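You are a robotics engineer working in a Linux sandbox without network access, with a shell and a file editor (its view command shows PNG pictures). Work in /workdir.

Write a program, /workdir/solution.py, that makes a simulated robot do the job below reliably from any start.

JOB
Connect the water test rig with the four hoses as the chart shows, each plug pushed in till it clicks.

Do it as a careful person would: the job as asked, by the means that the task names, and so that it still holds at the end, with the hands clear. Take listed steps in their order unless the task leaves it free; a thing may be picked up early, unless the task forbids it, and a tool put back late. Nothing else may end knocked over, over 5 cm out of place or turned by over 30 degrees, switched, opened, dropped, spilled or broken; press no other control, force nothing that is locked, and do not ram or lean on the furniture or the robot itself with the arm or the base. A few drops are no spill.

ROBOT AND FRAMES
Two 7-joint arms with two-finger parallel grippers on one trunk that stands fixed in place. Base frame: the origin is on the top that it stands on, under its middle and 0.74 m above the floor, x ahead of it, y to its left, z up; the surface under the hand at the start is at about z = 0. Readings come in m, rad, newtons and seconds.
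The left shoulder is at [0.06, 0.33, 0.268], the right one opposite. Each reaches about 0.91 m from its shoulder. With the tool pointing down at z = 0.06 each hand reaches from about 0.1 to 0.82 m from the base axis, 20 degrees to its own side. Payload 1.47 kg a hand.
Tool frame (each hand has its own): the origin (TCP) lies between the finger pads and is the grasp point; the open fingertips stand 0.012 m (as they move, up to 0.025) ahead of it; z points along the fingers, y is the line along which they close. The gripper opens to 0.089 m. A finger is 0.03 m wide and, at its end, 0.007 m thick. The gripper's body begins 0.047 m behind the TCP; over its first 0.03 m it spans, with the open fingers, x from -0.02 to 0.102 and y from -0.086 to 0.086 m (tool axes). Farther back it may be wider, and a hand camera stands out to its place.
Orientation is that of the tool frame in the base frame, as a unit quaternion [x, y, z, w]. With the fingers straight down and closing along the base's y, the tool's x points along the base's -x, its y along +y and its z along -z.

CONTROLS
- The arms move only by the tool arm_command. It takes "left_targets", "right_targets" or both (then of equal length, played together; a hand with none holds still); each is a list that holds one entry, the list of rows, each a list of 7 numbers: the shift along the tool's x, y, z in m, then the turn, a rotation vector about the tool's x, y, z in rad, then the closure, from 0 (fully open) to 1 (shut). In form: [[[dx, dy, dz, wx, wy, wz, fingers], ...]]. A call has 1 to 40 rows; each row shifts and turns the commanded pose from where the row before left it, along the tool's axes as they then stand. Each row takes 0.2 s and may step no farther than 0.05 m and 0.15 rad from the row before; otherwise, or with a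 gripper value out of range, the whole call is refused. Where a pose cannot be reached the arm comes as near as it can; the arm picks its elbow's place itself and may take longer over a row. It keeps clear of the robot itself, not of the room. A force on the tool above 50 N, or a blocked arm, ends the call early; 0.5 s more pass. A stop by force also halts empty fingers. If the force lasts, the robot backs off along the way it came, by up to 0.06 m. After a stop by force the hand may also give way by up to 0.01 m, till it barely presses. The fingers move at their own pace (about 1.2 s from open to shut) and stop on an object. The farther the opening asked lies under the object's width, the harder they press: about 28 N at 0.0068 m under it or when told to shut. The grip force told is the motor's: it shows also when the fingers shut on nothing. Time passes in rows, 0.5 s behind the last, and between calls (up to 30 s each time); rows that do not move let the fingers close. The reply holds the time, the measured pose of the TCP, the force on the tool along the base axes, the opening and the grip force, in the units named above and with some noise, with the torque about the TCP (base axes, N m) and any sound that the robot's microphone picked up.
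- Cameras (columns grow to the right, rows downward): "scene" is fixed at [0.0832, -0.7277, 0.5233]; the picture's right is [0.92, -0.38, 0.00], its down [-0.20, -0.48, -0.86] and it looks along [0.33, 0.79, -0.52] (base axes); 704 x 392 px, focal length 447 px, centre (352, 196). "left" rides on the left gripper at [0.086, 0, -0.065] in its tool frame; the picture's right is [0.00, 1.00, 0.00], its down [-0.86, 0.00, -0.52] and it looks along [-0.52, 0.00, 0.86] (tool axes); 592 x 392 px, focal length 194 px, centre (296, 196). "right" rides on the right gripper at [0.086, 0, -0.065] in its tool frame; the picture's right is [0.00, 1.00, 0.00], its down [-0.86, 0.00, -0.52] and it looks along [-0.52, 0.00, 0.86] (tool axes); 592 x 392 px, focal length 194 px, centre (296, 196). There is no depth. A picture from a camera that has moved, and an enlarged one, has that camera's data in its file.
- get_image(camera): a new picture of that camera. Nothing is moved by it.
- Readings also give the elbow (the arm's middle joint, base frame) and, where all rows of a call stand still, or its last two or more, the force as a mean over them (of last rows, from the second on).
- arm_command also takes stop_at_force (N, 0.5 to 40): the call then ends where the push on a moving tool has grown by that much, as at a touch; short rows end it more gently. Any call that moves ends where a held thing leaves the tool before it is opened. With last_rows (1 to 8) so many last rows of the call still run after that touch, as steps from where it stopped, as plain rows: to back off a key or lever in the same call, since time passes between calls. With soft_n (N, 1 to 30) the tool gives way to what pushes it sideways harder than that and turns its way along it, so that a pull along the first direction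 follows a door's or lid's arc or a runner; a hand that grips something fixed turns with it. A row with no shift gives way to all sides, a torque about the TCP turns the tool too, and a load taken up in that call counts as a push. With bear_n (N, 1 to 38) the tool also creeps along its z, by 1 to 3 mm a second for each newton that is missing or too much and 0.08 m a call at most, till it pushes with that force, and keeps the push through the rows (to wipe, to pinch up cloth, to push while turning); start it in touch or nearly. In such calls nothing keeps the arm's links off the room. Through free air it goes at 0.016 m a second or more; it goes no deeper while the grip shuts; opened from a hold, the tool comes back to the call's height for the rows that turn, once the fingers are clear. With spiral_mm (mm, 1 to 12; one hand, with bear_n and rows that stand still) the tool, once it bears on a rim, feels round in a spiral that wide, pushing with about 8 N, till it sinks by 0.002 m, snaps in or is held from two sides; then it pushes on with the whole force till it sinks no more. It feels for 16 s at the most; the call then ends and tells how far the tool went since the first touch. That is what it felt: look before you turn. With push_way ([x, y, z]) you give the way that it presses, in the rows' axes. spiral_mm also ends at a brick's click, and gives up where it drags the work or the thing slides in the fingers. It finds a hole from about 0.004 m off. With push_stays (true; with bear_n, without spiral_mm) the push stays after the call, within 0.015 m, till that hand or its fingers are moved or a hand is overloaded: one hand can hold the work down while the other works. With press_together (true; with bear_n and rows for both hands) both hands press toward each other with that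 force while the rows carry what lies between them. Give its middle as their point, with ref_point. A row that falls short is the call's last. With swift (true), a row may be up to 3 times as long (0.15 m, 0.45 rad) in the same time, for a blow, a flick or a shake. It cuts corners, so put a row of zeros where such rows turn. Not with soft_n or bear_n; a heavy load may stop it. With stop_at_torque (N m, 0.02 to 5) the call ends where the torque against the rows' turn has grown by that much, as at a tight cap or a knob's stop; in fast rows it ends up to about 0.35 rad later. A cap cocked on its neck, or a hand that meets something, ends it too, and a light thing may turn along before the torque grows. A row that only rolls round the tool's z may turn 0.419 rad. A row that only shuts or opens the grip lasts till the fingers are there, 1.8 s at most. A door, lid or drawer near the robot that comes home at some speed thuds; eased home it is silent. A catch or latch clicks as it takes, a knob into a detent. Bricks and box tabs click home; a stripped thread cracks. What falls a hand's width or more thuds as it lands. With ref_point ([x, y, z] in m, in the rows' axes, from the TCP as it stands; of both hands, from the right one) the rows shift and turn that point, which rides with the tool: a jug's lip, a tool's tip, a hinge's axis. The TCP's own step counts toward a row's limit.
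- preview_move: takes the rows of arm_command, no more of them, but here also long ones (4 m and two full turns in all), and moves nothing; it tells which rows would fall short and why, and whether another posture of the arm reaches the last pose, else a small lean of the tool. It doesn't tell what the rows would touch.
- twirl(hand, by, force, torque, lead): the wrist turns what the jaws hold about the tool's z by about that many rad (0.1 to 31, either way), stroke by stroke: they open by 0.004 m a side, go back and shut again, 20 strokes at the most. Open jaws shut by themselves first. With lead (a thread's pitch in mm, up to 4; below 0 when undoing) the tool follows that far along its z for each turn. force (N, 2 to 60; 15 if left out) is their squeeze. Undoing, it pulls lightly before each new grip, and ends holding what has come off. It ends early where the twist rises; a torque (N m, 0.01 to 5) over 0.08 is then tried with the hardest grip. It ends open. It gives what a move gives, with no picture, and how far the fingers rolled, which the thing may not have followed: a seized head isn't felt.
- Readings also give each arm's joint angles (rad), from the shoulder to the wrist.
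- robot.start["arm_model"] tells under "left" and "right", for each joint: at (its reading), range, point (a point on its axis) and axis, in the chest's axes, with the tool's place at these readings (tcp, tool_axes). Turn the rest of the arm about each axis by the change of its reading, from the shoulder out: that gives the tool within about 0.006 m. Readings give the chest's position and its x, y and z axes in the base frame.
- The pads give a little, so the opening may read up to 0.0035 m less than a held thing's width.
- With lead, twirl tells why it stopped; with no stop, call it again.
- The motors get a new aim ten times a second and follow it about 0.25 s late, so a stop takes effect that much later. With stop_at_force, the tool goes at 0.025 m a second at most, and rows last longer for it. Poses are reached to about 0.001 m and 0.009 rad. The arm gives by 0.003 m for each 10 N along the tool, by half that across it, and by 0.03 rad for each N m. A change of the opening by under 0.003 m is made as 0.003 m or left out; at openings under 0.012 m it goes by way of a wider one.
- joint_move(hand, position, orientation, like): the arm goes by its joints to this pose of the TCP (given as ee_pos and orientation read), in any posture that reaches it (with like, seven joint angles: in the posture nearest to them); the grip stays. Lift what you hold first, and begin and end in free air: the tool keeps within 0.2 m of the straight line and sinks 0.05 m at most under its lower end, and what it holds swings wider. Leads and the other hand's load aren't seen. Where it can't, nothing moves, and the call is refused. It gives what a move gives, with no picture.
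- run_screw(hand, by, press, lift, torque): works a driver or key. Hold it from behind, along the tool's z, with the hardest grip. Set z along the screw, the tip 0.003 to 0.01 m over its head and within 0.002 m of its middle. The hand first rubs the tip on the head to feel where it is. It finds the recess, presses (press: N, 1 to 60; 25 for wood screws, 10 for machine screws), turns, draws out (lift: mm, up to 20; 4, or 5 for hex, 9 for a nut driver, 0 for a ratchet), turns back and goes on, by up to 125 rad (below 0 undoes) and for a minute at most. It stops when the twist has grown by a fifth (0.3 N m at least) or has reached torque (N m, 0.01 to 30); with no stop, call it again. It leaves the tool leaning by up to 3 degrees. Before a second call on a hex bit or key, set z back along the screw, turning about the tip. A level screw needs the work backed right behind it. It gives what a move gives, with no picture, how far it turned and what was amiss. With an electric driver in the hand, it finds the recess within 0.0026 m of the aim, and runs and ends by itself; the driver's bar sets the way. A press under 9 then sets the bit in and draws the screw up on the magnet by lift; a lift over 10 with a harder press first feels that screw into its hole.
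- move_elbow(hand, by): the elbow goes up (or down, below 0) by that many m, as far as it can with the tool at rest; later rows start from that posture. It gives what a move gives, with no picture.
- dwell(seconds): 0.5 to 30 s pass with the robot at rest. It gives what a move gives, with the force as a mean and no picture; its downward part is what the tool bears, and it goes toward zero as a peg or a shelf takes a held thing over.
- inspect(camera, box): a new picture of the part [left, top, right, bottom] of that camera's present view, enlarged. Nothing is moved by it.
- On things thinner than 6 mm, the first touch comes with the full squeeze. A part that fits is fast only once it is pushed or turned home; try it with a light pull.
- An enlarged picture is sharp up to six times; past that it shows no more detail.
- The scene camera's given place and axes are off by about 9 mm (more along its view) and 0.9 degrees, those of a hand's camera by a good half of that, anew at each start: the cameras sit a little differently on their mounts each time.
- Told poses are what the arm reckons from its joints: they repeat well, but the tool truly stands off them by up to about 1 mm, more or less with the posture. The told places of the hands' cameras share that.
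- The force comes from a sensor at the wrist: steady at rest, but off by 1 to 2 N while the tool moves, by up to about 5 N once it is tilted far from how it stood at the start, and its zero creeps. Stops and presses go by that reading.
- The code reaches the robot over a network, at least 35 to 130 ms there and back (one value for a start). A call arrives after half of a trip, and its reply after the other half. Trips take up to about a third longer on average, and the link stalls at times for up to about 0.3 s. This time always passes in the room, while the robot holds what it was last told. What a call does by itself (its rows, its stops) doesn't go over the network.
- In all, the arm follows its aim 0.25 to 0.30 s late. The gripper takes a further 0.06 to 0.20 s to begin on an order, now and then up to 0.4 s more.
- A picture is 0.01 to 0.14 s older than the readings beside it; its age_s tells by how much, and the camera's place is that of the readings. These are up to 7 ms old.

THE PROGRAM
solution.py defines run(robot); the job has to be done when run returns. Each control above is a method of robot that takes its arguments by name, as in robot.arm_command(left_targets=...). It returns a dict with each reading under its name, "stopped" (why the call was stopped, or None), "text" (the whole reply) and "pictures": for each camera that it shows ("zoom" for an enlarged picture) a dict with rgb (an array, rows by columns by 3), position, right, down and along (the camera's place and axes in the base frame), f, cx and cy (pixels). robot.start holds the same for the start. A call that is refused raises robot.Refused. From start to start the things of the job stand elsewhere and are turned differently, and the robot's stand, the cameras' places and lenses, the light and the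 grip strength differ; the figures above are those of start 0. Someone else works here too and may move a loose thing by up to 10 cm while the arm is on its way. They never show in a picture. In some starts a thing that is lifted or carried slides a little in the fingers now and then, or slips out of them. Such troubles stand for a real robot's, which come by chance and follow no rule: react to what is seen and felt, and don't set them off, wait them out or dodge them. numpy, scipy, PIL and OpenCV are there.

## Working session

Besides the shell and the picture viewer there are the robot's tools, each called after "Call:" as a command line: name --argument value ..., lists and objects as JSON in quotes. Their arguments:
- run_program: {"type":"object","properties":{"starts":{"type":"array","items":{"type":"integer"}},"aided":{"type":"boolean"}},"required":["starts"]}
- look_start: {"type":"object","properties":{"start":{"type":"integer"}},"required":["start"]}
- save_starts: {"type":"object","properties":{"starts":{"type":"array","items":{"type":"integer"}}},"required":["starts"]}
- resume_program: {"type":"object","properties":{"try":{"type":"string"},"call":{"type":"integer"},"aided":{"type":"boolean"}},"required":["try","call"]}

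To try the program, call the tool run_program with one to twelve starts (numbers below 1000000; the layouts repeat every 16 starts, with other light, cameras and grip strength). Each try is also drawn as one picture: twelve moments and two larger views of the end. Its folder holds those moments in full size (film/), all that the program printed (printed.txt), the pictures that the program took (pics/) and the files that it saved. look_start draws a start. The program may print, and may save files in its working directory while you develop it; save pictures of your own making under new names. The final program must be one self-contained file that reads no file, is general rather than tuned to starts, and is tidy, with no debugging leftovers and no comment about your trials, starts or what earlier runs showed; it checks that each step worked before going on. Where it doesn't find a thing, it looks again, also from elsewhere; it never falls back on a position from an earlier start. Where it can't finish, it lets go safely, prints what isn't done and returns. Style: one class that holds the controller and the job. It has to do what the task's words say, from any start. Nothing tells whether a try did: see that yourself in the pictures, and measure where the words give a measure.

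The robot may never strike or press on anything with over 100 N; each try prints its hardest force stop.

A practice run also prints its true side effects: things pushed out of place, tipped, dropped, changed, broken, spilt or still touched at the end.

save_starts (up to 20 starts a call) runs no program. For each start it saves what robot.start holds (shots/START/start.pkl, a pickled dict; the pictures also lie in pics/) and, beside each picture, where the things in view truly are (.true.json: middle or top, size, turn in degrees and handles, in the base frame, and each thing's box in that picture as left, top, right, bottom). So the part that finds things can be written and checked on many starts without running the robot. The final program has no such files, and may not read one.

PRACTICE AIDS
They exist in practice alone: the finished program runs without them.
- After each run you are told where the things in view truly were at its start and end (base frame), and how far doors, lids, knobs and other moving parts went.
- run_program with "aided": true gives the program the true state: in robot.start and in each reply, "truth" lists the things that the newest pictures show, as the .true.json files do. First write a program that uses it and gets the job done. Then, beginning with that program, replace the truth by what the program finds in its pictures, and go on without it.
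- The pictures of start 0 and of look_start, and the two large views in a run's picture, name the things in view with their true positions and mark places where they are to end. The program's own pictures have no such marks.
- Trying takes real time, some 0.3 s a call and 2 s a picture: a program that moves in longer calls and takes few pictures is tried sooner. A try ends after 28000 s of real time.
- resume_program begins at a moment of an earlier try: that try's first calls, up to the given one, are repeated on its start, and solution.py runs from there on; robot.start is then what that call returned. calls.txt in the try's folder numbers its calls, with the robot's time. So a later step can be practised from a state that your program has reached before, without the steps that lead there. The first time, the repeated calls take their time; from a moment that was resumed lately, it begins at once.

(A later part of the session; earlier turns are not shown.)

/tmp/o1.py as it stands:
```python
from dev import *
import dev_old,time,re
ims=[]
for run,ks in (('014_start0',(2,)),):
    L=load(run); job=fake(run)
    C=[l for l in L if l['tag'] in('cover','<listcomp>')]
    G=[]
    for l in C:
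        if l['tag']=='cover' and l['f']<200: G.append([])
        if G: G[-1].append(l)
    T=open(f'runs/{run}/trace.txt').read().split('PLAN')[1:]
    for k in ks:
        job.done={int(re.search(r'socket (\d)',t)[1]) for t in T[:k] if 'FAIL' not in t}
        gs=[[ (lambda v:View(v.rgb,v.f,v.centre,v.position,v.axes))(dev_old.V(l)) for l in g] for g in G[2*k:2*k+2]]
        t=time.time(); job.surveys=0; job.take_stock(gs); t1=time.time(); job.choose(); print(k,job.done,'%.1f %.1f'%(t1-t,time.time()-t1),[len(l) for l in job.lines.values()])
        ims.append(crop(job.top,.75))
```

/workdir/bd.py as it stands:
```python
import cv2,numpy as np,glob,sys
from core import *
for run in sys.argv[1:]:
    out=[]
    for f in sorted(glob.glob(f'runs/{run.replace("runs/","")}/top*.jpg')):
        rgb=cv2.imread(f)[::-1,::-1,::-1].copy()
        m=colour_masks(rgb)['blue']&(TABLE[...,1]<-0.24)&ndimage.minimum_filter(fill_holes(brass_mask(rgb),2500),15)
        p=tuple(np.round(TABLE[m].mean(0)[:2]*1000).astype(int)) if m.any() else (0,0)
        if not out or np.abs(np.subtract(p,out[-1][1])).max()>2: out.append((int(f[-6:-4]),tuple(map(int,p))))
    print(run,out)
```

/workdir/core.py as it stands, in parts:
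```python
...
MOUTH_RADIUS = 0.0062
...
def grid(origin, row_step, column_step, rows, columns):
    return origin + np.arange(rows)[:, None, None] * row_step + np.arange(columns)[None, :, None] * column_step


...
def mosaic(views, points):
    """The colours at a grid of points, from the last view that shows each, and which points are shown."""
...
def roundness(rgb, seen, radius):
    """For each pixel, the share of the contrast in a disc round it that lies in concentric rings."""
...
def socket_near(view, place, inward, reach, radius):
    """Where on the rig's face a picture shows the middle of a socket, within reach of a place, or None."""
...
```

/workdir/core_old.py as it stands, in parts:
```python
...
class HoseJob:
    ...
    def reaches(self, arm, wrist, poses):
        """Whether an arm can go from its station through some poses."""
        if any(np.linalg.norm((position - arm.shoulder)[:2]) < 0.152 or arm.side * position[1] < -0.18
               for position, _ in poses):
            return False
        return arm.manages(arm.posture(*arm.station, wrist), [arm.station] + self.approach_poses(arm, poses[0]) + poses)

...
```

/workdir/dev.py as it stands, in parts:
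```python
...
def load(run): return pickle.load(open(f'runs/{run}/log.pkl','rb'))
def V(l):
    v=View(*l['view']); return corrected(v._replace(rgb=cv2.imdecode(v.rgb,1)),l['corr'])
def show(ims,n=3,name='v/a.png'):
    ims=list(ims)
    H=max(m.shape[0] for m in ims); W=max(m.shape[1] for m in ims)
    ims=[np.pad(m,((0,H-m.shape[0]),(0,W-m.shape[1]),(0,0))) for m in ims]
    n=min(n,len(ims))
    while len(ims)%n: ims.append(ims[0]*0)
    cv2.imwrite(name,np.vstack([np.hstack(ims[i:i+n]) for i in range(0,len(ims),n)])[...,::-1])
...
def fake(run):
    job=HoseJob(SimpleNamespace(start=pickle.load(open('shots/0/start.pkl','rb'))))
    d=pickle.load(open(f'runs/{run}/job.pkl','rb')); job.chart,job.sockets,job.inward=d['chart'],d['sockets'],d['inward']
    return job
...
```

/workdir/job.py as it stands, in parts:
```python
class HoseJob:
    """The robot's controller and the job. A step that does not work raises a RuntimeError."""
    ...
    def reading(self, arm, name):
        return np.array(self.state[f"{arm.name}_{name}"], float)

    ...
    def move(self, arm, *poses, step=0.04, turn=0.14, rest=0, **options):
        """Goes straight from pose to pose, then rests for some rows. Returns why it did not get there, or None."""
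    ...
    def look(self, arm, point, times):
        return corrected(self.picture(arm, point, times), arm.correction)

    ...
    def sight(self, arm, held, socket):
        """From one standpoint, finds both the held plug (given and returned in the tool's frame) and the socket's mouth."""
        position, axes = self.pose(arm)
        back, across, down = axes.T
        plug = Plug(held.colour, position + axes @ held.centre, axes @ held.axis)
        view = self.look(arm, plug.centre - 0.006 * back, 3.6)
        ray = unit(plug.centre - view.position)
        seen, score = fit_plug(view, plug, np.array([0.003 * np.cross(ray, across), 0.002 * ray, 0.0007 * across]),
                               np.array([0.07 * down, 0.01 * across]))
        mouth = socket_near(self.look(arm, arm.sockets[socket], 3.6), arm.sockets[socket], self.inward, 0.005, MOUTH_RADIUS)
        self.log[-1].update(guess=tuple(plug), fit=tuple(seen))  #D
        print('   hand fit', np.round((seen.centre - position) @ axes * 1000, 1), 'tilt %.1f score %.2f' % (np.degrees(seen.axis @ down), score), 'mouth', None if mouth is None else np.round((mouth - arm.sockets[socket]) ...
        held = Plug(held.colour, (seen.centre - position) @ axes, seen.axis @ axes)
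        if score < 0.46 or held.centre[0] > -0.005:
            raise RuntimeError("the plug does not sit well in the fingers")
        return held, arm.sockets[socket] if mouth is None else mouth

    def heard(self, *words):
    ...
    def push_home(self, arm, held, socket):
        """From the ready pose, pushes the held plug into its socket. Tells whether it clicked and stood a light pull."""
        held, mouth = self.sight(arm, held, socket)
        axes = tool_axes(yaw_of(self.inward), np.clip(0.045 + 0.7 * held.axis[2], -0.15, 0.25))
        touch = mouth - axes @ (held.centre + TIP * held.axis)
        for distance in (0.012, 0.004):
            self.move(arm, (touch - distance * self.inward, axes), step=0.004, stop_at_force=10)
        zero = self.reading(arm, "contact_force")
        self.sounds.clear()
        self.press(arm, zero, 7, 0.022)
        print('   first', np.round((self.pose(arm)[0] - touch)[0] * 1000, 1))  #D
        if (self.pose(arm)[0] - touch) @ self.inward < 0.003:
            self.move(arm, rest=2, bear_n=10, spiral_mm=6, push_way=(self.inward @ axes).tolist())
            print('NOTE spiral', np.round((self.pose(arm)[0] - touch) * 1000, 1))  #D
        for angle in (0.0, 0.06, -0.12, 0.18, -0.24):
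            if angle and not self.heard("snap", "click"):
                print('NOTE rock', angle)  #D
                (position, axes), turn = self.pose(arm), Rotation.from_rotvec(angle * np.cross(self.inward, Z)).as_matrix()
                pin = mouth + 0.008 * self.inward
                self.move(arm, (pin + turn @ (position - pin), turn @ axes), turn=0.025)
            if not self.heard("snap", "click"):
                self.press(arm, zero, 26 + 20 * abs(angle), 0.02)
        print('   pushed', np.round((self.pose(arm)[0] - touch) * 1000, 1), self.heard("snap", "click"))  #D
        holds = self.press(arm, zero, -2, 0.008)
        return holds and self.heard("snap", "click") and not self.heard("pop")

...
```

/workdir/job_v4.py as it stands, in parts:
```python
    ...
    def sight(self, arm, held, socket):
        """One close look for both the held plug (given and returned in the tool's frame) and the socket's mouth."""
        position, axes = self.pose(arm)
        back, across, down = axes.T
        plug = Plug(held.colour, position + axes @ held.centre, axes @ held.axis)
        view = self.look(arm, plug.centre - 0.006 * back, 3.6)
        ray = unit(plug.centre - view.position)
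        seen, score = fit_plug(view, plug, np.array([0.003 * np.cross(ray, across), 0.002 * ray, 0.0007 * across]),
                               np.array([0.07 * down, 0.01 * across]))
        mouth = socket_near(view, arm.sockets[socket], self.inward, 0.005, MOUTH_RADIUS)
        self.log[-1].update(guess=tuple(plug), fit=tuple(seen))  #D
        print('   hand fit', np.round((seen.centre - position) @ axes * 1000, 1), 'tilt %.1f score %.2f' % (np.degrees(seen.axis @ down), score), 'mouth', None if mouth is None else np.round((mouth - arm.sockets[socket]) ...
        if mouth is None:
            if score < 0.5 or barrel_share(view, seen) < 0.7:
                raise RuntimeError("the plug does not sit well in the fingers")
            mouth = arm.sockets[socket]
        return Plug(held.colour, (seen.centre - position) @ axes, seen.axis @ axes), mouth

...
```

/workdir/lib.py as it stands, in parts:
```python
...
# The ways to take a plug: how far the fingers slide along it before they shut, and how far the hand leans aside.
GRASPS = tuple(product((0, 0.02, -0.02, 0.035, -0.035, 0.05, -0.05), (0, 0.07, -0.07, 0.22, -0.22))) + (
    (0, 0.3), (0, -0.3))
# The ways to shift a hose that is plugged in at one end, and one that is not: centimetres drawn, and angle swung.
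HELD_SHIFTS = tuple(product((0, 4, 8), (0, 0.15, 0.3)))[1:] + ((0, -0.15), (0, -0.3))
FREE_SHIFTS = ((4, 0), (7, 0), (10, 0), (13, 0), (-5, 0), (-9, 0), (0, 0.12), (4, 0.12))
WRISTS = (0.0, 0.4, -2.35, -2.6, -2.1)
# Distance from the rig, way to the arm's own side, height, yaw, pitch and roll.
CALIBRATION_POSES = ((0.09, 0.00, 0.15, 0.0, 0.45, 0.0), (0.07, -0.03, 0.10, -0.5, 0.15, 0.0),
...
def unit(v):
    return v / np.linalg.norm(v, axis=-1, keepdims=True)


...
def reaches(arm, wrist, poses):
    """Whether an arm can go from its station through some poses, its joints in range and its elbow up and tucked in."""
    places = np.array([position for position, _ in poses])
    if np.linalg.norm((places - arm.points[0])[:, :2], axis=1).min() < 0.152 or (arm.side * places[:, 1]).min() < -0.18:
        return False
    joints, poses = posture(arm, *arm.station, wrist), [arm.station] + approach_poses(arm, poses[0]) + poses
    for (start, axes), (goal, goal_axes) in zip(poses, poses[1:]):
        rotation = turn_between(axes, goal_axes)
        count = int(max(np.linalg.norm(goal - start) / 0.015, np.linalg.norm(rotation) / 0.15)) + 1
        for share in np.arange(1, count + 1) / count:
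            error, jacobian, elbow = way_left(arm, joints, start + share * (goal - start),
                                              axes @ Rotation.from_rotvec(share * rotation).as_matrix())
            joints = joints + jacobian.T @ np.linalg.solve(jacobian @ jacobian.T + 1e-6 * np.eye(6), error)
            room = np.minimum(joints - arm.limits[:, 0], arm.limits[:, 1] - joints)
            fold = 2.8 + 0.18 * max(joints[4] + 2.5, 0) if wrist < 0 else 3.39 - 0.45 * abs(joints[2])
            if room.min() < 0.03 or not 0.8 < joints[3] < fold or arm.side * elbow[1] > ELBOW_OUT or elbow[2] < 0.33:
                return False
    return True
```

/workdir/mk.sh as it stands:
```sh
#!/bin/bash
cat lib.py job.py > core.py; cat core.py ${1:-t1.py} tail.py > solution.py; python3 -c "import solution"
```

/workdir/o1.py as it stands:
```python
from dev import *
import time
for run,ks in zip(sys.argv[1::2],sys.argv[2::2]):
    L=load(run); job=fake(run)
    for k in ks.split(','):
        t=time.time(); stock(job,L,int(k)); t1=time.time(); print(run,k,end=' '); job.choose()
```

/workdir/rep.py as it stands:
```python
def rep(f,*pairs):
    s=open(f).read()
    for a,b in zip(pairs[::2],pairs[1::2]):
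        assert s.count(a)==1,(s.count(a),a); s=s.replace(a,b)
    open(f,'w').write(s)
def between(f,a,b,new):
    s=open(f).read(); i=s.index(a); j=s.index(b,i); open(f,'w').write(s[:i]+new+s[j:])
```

```bash
cd /workdir; python3 tr.py runs/035*; python3 bd.py runs/035*; grep -l -E "leant|blocked|hardest press" runs/035*/trace.txt
```

```text
== 035_start48
0yS6 1 yellow [329 176 72] S2 lean-0.07 L c0.4 @134 h-11,20 nomouth f9.1 p14.6
 2rS7 3rS5 4bS0 5 blue [228 58 -85] [197 75 -94] S3 R c3.6 @310
 6 blue [203 26 -79] [168 47 -87] S3 R c5.5 @330
 7 blue [180 -49 -86] S3 comb20 lean-0.07 R c3.0 @350 dragged -7.6 down0,-0,4 h-14,23 f7.7 p13.3
 8gS1 9 green [141 -143 -98] S4 Rf c0.0 @438 h-11,20 f7.4 p13.3 0.1/0 0.1/0 0.1/0 -0.1/0 0.2/-1 -0.2/-1 0.3/-1 0.3/-2 ALL
 == 035_start50
0yS6 1yS2 2 red [163 -219 -101] S7 lean-0.22 Rf c11.3 @174 h-11,22 nomouth f1.2 spiral [ 1.8 -1.7 -0.1] p7.4
 3rS5 4bS0 5 blue [225 40 -95] [201 96 -104] S3 R c3.6 @305
 6 blue [242 -25 -64] S3 comb50 R c3.2 @325 dragged -2.8 down2,4,8 FAIL the fingers do not hold what they should
 7bS3 8gS1 9 green [194 -100 -92] [153 -77 -101] S4 R c2.9 @431
 10 green [140 -147 -97] S4 Rf c0.0 @451 h-11,20 nomouth f-2.0 spiral [ 4.5 -3.2 -3.3] p10.1 0.1/0 0.0/0 1.3/1 -0.1/2 0.4/1 0.2/2 0.5/3 0.4/7 ALL
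 == 035_start51
0yS6 1yS2 2rS7 3rS5 4 blue [268 126 85] S0 comb20 L c13.0 @270 dragged 0.2 down0,0,6 h-12,24 f7.5 p13.4
 5 green [223 97 -89] [190 108 -96] S4 R c12.2 @314
 6 blue [235 -142 -87] S3 comb20 lean0.22 R c4.7 @334 dragged -2.8 h-14,22 f7.2 p13.1
 7gS4 8 green [292 278 69] S1 L c0.0 @421 h-10,18 f7.7 p13.4 0.2/-2 0.2/-2 0.5/-2 0.3/-0 0.3/1 0.0/2 0.6/1 0.4/0 ALL
 == 035_start53
0yS6 1yS2 2rS7 3 red [188 85 85] S5 comb35 L c1.0 @221 dragged 1.9 h-12,19 f7.5 p13.1
 4bS0 5 blue [222 38 -93] [188 56 -102] S3 R c3.2 @314
 6 blue [193 64 -95] [199 144 -95] S3 R c4.2 @334
 7bS3 8 green [137 170 99] [148 101 99] S1 Rf c15.1 @395
 9gS1 10 green [115 -132 -104] S4 Rf c0.0 @461 h-11,19 f6.7 p12.6 0.1/2 0.1/1 0.7/-0 0.1/-0 0.2/-2 0.1/-0 0.1/-1 -0.1/0 ALL
 == 035_start54
0yS6 1 yellow [316 172 71] S2 comb-20 L c0.6 @135 dragged 7.7 h-13,19 f1.0 spiral [ 7.8 -0.7  2. ] p13.1
 2rS7 3rS5 4bS0 5bS3 6 green [172 175 84] [158 45 84] S1 Lf c14.9 @351
 7gS1 8 green [146 -145 -94] S4 Rf c0.0 @416 h-12,20 f7.4 p13.5 0.5/3 0.3/0 -0.1/1 0.0/0 0.3/-0 0.1/0 0.4/0 0.3/-2 ALL
 == 035_start59
0 yellow [338 -239 -89] S6 comb20 lean0.22 R c7.0 @91 dragged 1.4 h-12,22 f6.7 p12.6
 1 yellow [306 114 66] S2 comb-20 L c0.5 @135 dragged -1.2 h-8,18 f7.5 p13.2
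 2bS0 3 blue [216 54 88] [207 151 79] S3 L c12.8 @218
 4 blue [190 -74 -72] S3 comb20 lean-0.22 R c2.7 @238 dragged -0.5 h-12,22 f7.4 p13.1
 5rS7 6 red [178 37 86] S5 comb35 L c1.5 @322 dragged 2.5 h-8,19 f7.8 p13.5
 7gS1 8 green [118 -182 -102] S4 Lf c0.0 @417 down-0,-0,40 FAIL the fingers did not get down
 9 green [118 -182 -102] S4 lean0.07 Lf c0.9 @438 FAIL the hand fell short
 10 green [118 -183 -102] S4 lean-0.07 Lf c1.4 @455 h-10,21 f6.9 p12.9 0.4/0 0.1/0 0.2/-0 0.3/1 0.4/0 -0.1/-2 0.1/-2 0.1/-0 ALL
 == 035_start62
0yS6 1yS2 2bS0 3 blue [256 -129 -72] S3 comb-50 lean-0.22 R c3.7 @222 dragged 0.7 h-10,22 f6.9 p12.5
 4rS7 5rS5 6gS1 7 green [96 -171 -108] S4 Lf c0.0 @402 FAIL the hand fell short
 8 green [96 -171 -109] S4 lean0.07 Lf c0.9 @421 FAIL the hand fell short
 9 green [96 -171 -108] S4 lean-0.07 Lf c1.4 @438 down3,-1,34 FAIL the fingers did not get down
 10 green [96 -171 -109] S4 comb20 Lf c1.9 @459 dragged 1.1 down5,19,-0 FAIL the fingers did not get down
 11 green [96 -172 -109] S4 comb35 Lf c2.7 @482 dragged 0.8 down6,19,0 FAIL the fingers did not get down
 12 green [112 -124 -107] [124 -86 -107] S4 R c2.8 @505
 13 green [108 -142 -95] S4 lean0.07 Rf c0.9 @525 h-10,20 f6.5 p12.5 0.4/2 0.2/2 0.0/1 0.2/-2 0.3/-1 0.1/-1 0.4/1 -0.2/0 ALL
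 == 035_start63
0yS6 1 yellow [302 113 63] S2 comb-35 L c1.1 @132 dragged 15.4 h-10,18 f7.9 p13.5
 2bS0 3 blue [218 58 -96] [190 134 -113] S3 R c4.8 @221
 4 blue [172 -59 -72] S3 comb50 lean0.07 R c3.7 @241 dragged -11.8 h-18,18 f0.7 spiral [ 5.4  0.1 -0.5] rock 0.06 rock -0.12 p19.5
 5 red [225 -260 -82] S7 comb50 lean-0.07 Rf c12.5 @297 dragged 0.8 h-12,19 f3.0 spiral [6.3 1.3 1.2] p11.9
 6rS5 7 green [155 43 95] S1 L c11.2 @390 h-11,19 f2.4 spiral [8.5 0.2 1.4] p14.
 8 green [192 -150 -91] [158 -87 -100] S4 R c3.2 @431
 9 green [150 -162 -87] S4 Rf c0.0 @451 h-12,20 f8.4 p13.9 0.3/0 0.4/3 0.1/-2 0.1/0 0.3/2 0.4/1 0.2/0 0.4/-3 ALL
 == 035_start65
0yS6 1 yellow [339 154 56] S2 lean-0.22 L c1.1 @132 h-10,22 f0.9 spiral [ 7.3 -0.2  0.7] p12.5
 2 red [245 -212 -91] S7 comb20 lean-0.07 R c11.4 @170 dragged 1.1 down0,0,5 h-12,25 f7.2 p13.3
 3rS5 4bS0 5bS3 6 green [133 158 105] [143 119 105] S1 Lf c14.4 @345
 7gS1 8 green [147 -144 -97] S4 Rf c0.0 @412 h-11,19 f7.1 p13.1 0.2/1 0.0/0 0.3/0 0.2/-0 0.2/-1 0.2/-0 0.5/2 0.5/-1 ALL
 == 035_start71
0 yellow [302 -156 -99] S6 comb20 R c7.5 @92 dragged 3.0 h-13,19 f8.1 p13.9
 1 yellow [314 182 74] S2 comb-20 L c0.9 @136 dragged 5.1 h-8,19 f8.5 p13.8
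 2bS0 3 blue [218 105 -91] [199 220 -109] S3 Lf c4.6 @224 caught [-0.4  0.3  0.1]
 4 blue [216 -34 -77] S3 comb20 R c1.2 @249 dragged -2.4 h-14,19 f6.0 p11.8
 5rS7 6 red [245 98 74] S5 comb50 L c4.4 @337 dragged 3.2 h-12,18 f5.7 p11.5
 7gS1 8 green [196 -97 -92] [155 -75 -100] S4 R c2.9 @428
 9 green [144 -141 -101] S4 Rf c0.0 @448 h-12,20 f7.3 p13. 0.6/-1 0.2/-1 0.5/-0 0.1/1 0.2/-1 0.1/-0 0.3/-0 0.6/-1 ALL
 == 035_start73
0 yellow [347 -153 -84] S6 lean0.22 R c7.6 @92 down-1,0,4 FAIL stopped in row 1 (right hand): the force on the tool changed by as mu
 1 yellow [348 -147 -84] S6 comb-20 lean0.22 Rf c7.8 @113 dragged 3.2 h-12,22 f5.2 p11.1
 2 yellow [298 166 66] S2 comb-20 L c0.6 @160 dragged 4.9 h-12,19 f2.6 spiral [ 8.7 -0.2  1.1] p14.
 3rS7 4rS5 5bS0 6 blue [224 113 -96] [212 169 -105] S3 R c4.0 @333
 7 blue [253 -30 -70] S3 comb-50 lean-0.22 R c4.7 @353 dragged 0.9 h-12,23 f8.4 p14.
 8gS1 9 green [198 -101 -91] [157 -79 -100] S4 R c2.9 @444
 10 green [146 -144 -96] S4 Rf c0.0 @464 h-11,18 f6.6 p12.7 0.5/0 -0.1/0 0.4/-1 0.1/-0 0.4/0 0.2/-0 0.6/1 0.3/2 ALL
 == 035_start74
0yS6 1 yellow [266 168 64] S2 comb-20 lean-0.07 L c1.1 @141 dragged 4.4 h-7,21 f9.2 p15.
 2 red [204 168 83] [193 79 83] S7 L c14.2 @187
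 3rS7 4rS5 5bS0 6 blue [172 41 -95] [139 59 -104] S3 R c3.9 @337
 7 blue [144 59 -93] [177 42 -84] S3 R c5.5 @357
 8bS3 9 green [140 188 88] [137 88 88] S1 Rf c14.6 @419
 10 green [146 156 79] S1 comb20 Lf c12.1 @441 dragged 1.4 down0,-0,3 h-10,22 f6.9 p13.2
 11 green [78 -81 78] [120 -108 87] S4 L c3.6 @487
 12 green [116 -156 -97] S4 Rf c0.0 @507 h-10,19 f6.5 p12.2 0.3/-2 0.1/-2 0.4/-2 0.0/0 0.1/0 0.2/0 0.5/1 0.2/0 ALL
 runs/035_start48 [(0, (241, -373))]
runs/035_start50 [(0, (240, -374))]
runs/035_start51 [(0, (242, -423))]
runs/035_start53 [(0, (243, -373))]
runs/035_start54 [(0, (242, -374))]
runs/035_start59 [(0, (242, -423))]
runs/035_start62 [(0, (242, -423))]
runs/035_start63 [(0, (242, -422)), (6, (0, 0)), (8, (242, -433))]
runs/035_start65 [(0, (242, -372))]
runs/035_start71 [(0, (243, -374))]
runs/035_start73 [(0, (242, -374))]
runs/035_start74 [(0, (191, -373))]
```

```bash
cd /workdir && grep -h "sights" runs/035_start50/trace.txt runs/035_start48/trace.txt; grep "hand fit" runs/035_start50/trace.txt; grep -h "sights" runs/03[25]*/trace.txt | sed 's/[][]//g' | awk '{print $1, $3, $5, $6-($6>350?375.5:325.5), $8, $9-($9>350?375.5:325.5), $11}' | sort -k4 -n | awk 'NR<5||NR>34'; grep -h "out of reach" runs/035_start{59,62}/trace.txt runs/032*/trace.txt| sed 's/F \[.*gap//; s/approached as far as the arm can//' | cut -c1-290
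```

```text
right sights 27 miss 0.13 [ 376.7  269.2   38.   376.  -259.9   38.2]
left sights 27 miss 0.09 [ 375.6  271.9   37.9  373.6 -256.3   38.1]
right sights 28 miss 0.06 [ 374.9  271.1   38.1  375.1 -257.    38.5]
left sights 26 miss 0.07 [ 375.5  271.5   38.2  374.2 -256.2   37.9]
   hand fit [-11.3  -0.8  24.2] tilt -0.1 score 0.76 mouth [ 1.7 -1.8] 
   hand fit [-10.3  -0.6  18.8] tilt -0.5 score 0.66 mouth [-0.2 -0.2] 
   hand fit [-11.4  -1.1  21.5] tilt -0.2 score 0.82 mouth None 
   hand fit [-9.6 -0.4 19.3] tilt -0.7 score 0.69 mouth [-0.8  0.3] 
   hand fit [-9.8 -0.5 18.9] tilt -0.6 score 0.76 mouth [-0.4 -0.5] 
   hand fit [-12.2  -0.9  25.8] tilt -0.5 score 0.78 mouth [0.9 0.3] 
   hand fit [-10.5  -0.5  18.7] tilt -1.8 score 0.72 mouth [-0.3 -0.3] 
   hand fit [-11.   -1.1  19.8] tilt -0.5 score 0.73 mouth None 
right 27 0.14 -2.6 38.5 0.7 38.1
right 27 0.10 -1.3 37.2 -0.4 37.8
right 27 0.07 -1.1 38. 0.3 37.6
right 27 0.07 -1 38.4 0.3 38.3
left 27 0.08 0.9 38.6 1.6 38.6
left 27 0.13 1.2 39.3 -2 38.9
right 27 0.13 1.2 38. 0.5 38.2
left 26 0.05 1.5 37.6 1.1 38.9
    425 639.2 l move 11 [6] err [-0.1 -0.3 40.5] [0.1188, -0.1727, 0.0665]  0.0208 J [-1.19 -1.02  2.18  1.38 -2.28 -1.18 -0.89] Ey 0.068 ['left hand out of reach, : row 2 (row 2: the arm would meet the other arm; short by 0.004 m and 0.0 rad)']
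    443 685.8 l move 19 [] err [ 4.2 13.6  0. ] [0.1188, -0.1584, 0.09]  0.0208 J [-1.17 -0.88  2.28  1.45 -2.51 -1.09 -0.64] Ey 0.087 ['left hand out of reach, : row 18 (row 18: the arm would meet the other arm; short by 0.014 m and 0.122 rad)']
    409 605.5 l move 2 [] err [ 0.3  0.4 19.5] [0.0994, -0.162, 0.0895]  0.0209 J [-1.12 -0.95  2.17  1.44 -2.33 -1.19 -0.96] Ey 0.0811 ['left hand out of reach, : row 1 (row 1: the arm would meet the other arm; short by 0.01 m and 0.017 rad)']
    426 646.0 l move 19 [] err [ 6.1 18.   0.8] [0.0999, -0.1423, 0.0908]  0.0211 J [-1.11 -0.81  2.29  1.55 -2.53 -1.05 -0.68] Ey 0.1011 ['left hand out of reach, : row 17 (row 17: the arm would meet the other arm; short by 0.004 m and 0.035 rad)']
    446 689.7 l move 11 [6] err [ 2.6 -1.2 35.3] [0.1028, -0.1642, 0.0623]  0.0211 J [-1.2  -1.    2.22  1.41 -2.26 -1.2  -1.01] Ey 0.069 ["left hand out of reach, : row 3 (row 3: the arm would meet the robot's body; short by 0.004 m and 0.0 rad)"]
    468 742.0 l move 4 [8] err [ 5.3 19.1 -0.4] [0.1043, -0.1432, 0.0258]  0.0211 J [-1.09 -1.01  2.16  1.6  -2.21 -1.06 -1.08] Ey 0.0761 ['left hand out of reach, : row 1 (row 1: the arm would meet the other arm; short by 0.005 m and 0.0 rad)']
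    491 795.2 l move 7 [8] err [ 6.2 18.6 -0.6] [0.1053, -0.1437, 0.026]  0.0209 J [-1.09 -1.01  2.16  1.6  -2.2  -1.06 -1.09] Ey 0.0759 ['left hand out of reach, : row 4 (row 4: the arm would meet the other arm; short by 0.005 m and 0.0 rad)']
    435 637.6 l move 33 [7] err [3.4 6.6 7.2] [0.1292, -0.173, 0.0352]  0.0053 J [ 1.25  0.43  0.18  2.09 -0.13  0.62 -0.31] Ey 0.1669 ["left hand out of reach, : row 31 (row 31: the arm would meet the robot's body; short by 0.005 m and 0.017 rad)"]
    437 641.7 l move 21 [5] err [ -60.5 -282.5  -31.9] [0.1295, -0.1725, 0.0881]  0.0253 J [ 1.23  0.32  0.21  2.08 -0.1   0.75 -0.34] Ey 0.1949 ['left hand out of reach, : row 4 (row 4: the arm would meet the other arm; short by 0.018 m and 0.0 rad)']
    225 280.1 r move 12 [6] err [ 0.1  0.3 44.7] [0.1168, 0.1716, 0.0707]  0.0212 J [-1.17 -1.03  2.14  1.39 -2.26 -1.2  -0.69] Ey -0.069 ['right hand out of reach, : row 1 (row 1: the arm would meet the other arm; short by 0.004 m and 0.0 rad)']
    442 678.4 l move 7 [8] err [2.  7.2 0.1] [0.1064, -0.1415, 0.0261]  0.0208 J [-1.13 -0.98  2.22  1.59 -2.26 -1.04 -1.  ] Ey 0.077 ['left hand out of reach, : row 7 (row 7: the arm would meet the other arm; short by 0.005 m and 0.0 rad)']
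```

```bash
cd /workdir && cat > d5.py <<'E'
from dev import *
ims=[]
for run in sys.argv[1:]:
    run=os.path.basename(run); L=load(run); d=pickle.load(open(f'runs/{run}/job.pkl','rb')); job=fake(run); out=[]
    for l in L:
        if l['tag']=='sight' and 'fit' not in l:
            v=V(l); S=d['arms'][l['hand']][2]; k=np.argmin(abs(S[:,1]-l['pose'][0][1]))
            step,along=0.00025,np.cross(job.inward,Z); half=int((0.005+MOUTH_RADIUS)/step)
            pts=grid(S[k]+half*step*(Z-along),-step*Z,step*along,2*half+1,2*half+1); rgb,seen=mosaic([v],pts); sc=roundness(rgb,seen,MOUTH_RADIUS/step)
            out.append('%d:%.2f'%(k,sc.max()))
            if socket_near(v,S[k],job.inward,0.005,MOUTH_RADIUS) is None:
                ims+= [cv2.resize(v.rgb,None,fx=.6,fy=.6),cv2.resize(rgb,(235,235)),cv2.resize(np.dstack([sc*255]*3).astype(np.uint8),(235,235))]
    print(run,*sorted(out))
show(ims,3)
E
python3 d5.py runs/035* runs/034*
```

```text
035_start48 0:0.94 1:0.73 2:0.60 3:0.92 4:0.85 5:0.90 6:0.85 7:0.90
035_start50 0:0.94 1:0.77 2:0.81 3:0.88 4:0.39 5:0.95 6:0.90 7:0.32
035_start51 0:0.93 1:0.82 2:0.84 3:0.92 4:0.91 5:0.94 6:0.92 7:0.95
035_start53 0:0.95 1:0.88 2:0.74 3:0.89 4:0.88 5:0.96 6:0.92 7:0.92
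035_start54 0:0.91 1:0.64 2:0.67 3:0.91 4:0.86 5:0.87 6:0.91 7:0.90
035_start59 0:0.91 1:0.82 2:0.68 3:0.91 4:0.87 5:0.95 6:0.90 7:0.83
035_start62 0:0.89 1:0.72 2:0.75 3:0.91 4:0.88 5:0.96 6:0.90 7:0.91
035_start63 0:0.93 1:0.81 2:0.80 3:0.85 4:0.88 5:0.96 6:0.87 7:0.95
035_start65 0:0.94 1:0.81 2:0.81 3:0.92 4:0.90 5:0.96 6:0.92 7:0.89
035_start71 0:0.93 1:0.80 2:0.72 3:0.93 4:0.89 5:0.88 6:0.91 7:0.94
035_start73 0:0.91 1:0.65 2:0.69 3:0.90 4:0.91 5:0.92 6:0.86 7:0.84
035_start74 0:0.93 1:0.77 2:0.83 3:0.91 4:0.80 5:0.95 6:0.83 7:0.92
034_start57 6:0.41
```

View /workdir/v/a.png

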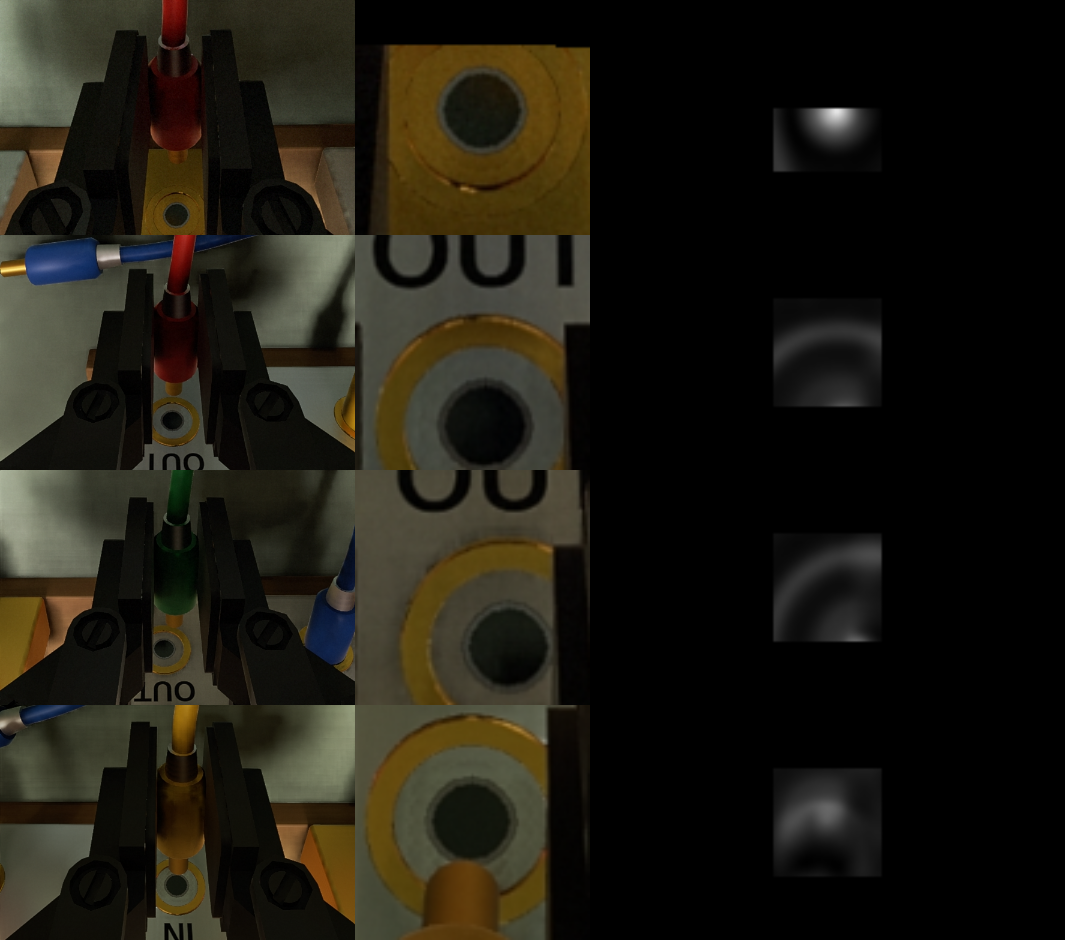

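```bash
cd /workdir && cat > e.py <<'E'
from rep import *
rep('lib.py','''    places = np.array([position for position, _ in poses])
    if np.linalg.norm((places - arm.points[0])[:, :2], axis=1).min() < 0.152 or (arm.side * places[:, 1]).min() < -0.18:
        return False
''','''    places = np.array([position[:2] for position, _ in poses])
    own, other = (np.linalg.norm(places - arm.points[0, :2] * [1, side], axis=1).min() for side in (1, -1))
    if own < 0.152 or other < 0.2 or (arm.side * places[:, 1]).min() < -0.18:
        return False
''','''    """Whether an arm can go from its station through some poses, its joints in range and its elbow up and tucked in."""
''','''    """Whether an arm can go from its station through some poses.

    The hand has to keep off both shoulders, the joints in range, and the elbow up and tucked in.
    """
''','''GRASPS = tuple(product((0, 0.02, -0.02, 0.035, -0.035, 0.05, -0.05), (0, 0.07, -0.07, 0.22, -0.22))) + (
    (0, 0.3), (0, -0.3))
''','''GRASPS = (*product((0, 0.02, -0.02, 0.035, -0.035, 0.05, -0.05), (0, 0.07, -0.07, 0.22, -0.22)), (0, 0.3), (0, -0.3))
''','''HELD_SHIFTS = tuple(product((0, 4, 8), (0, 0.15, 0.3)))[1:] + ((0, -0.15), (0, -0.3))
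''','''HELD_SHIFTS = (*product((0,), (0.15, 0.3, -0.15, -0.3)), *product((4, 8), (0, 0.15, 0.3)))
''','''WRISTS = (0.0, 0.4, -2.35, -2.6, -2.1)
''','''WRISTS = (0.0, 0.4, -2.35, -2.6, -2.1)  # rolls of the forearm to work with; below 0 the wrist is turned over
''')
rep('job.py','''        mouth = socket_near(self.look(arm, arm.sockets[socket], 3.6), arm.sockets[socket], self.inward, 0.005, MOUTH_RADIUS)
''','''        known = arm.sockets[socket]
        mouth = socket_near(self.look(arm, known, 3.6), known, self.inward, 0.008, MOUTH_RADIUS)
''','''        return held, arm.sockets[socket] if mouth is None else mouth
''','''        if mouth is None:
            return held, known
        ray = unit(mouth - view.position)
        return held, mouth + ((known - mouth) @ ray) * ray
''','''        for distance in (0.012, 0.004):
            self.move(arm, (touch - distance * self.inward, axes), step=0.004, stop_at_force=10)
        zero = self.reading(arm, "contact_force")
        self.sounds.clear()
''','''        self.move(arm, (touch - 0.01 * self.inward, axes), step=0.004, stop_at_force=10)
        zero = self.reading(arm, "contact_force")
        self.sounds.clear()
        self.move(arm, (touch - 0.004 * self.inward, axes), step=0.004, stop_at_force=6)
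''')
E
python3 e.py; ./mk.sh; cat > fin.sh <<'E'
#!/bin/bash
cat lib.py job.py | grep -v '#D$' > solution.py
printf '\n\ndef run(robot):\n    HoseJob(robot).run()\n' >> solution.py
python3 -c "import solution"
E
chmod +x fin.sh; ./fin.sh; wc solution.py; awk 'length>120{print NR": "length}' solution.py | tr '\n' ' '; python3 -m pyflakes solution.py; python3 -m pycodestyle --max-line-length=130 solution.py | head; ./mk.sh; python3 o1.py 035_start62 7 035_start59 8 032_start56 3 032_start60 9| grep PLAN
```

```text
 1103  7129 59191 solution.py
87: 121 438: 128 603: 121 684: 121 687: 122 688: 127 735: 122 786: 124 824: 122 830: 123 902: 121 946: 124 985: 121 998: 123 PLAN green [96 -171 -108] socket 4  lean0.30 Rf cost 1.5 call 0
PLAN green [118 -182 -102] socket 4  lean-0.22 Rf cost 1.1 call 0
PLAN red [118 180 90] socket 5  lean0.22 Lf cost 1.7 call 0
PLAN green [103 -159 -104] socket 4 comb35 lean-0.07 Rf cost 1.3 call 0
python3.13: No module named pyflakes
python3.13: No module named pycodestyle
```

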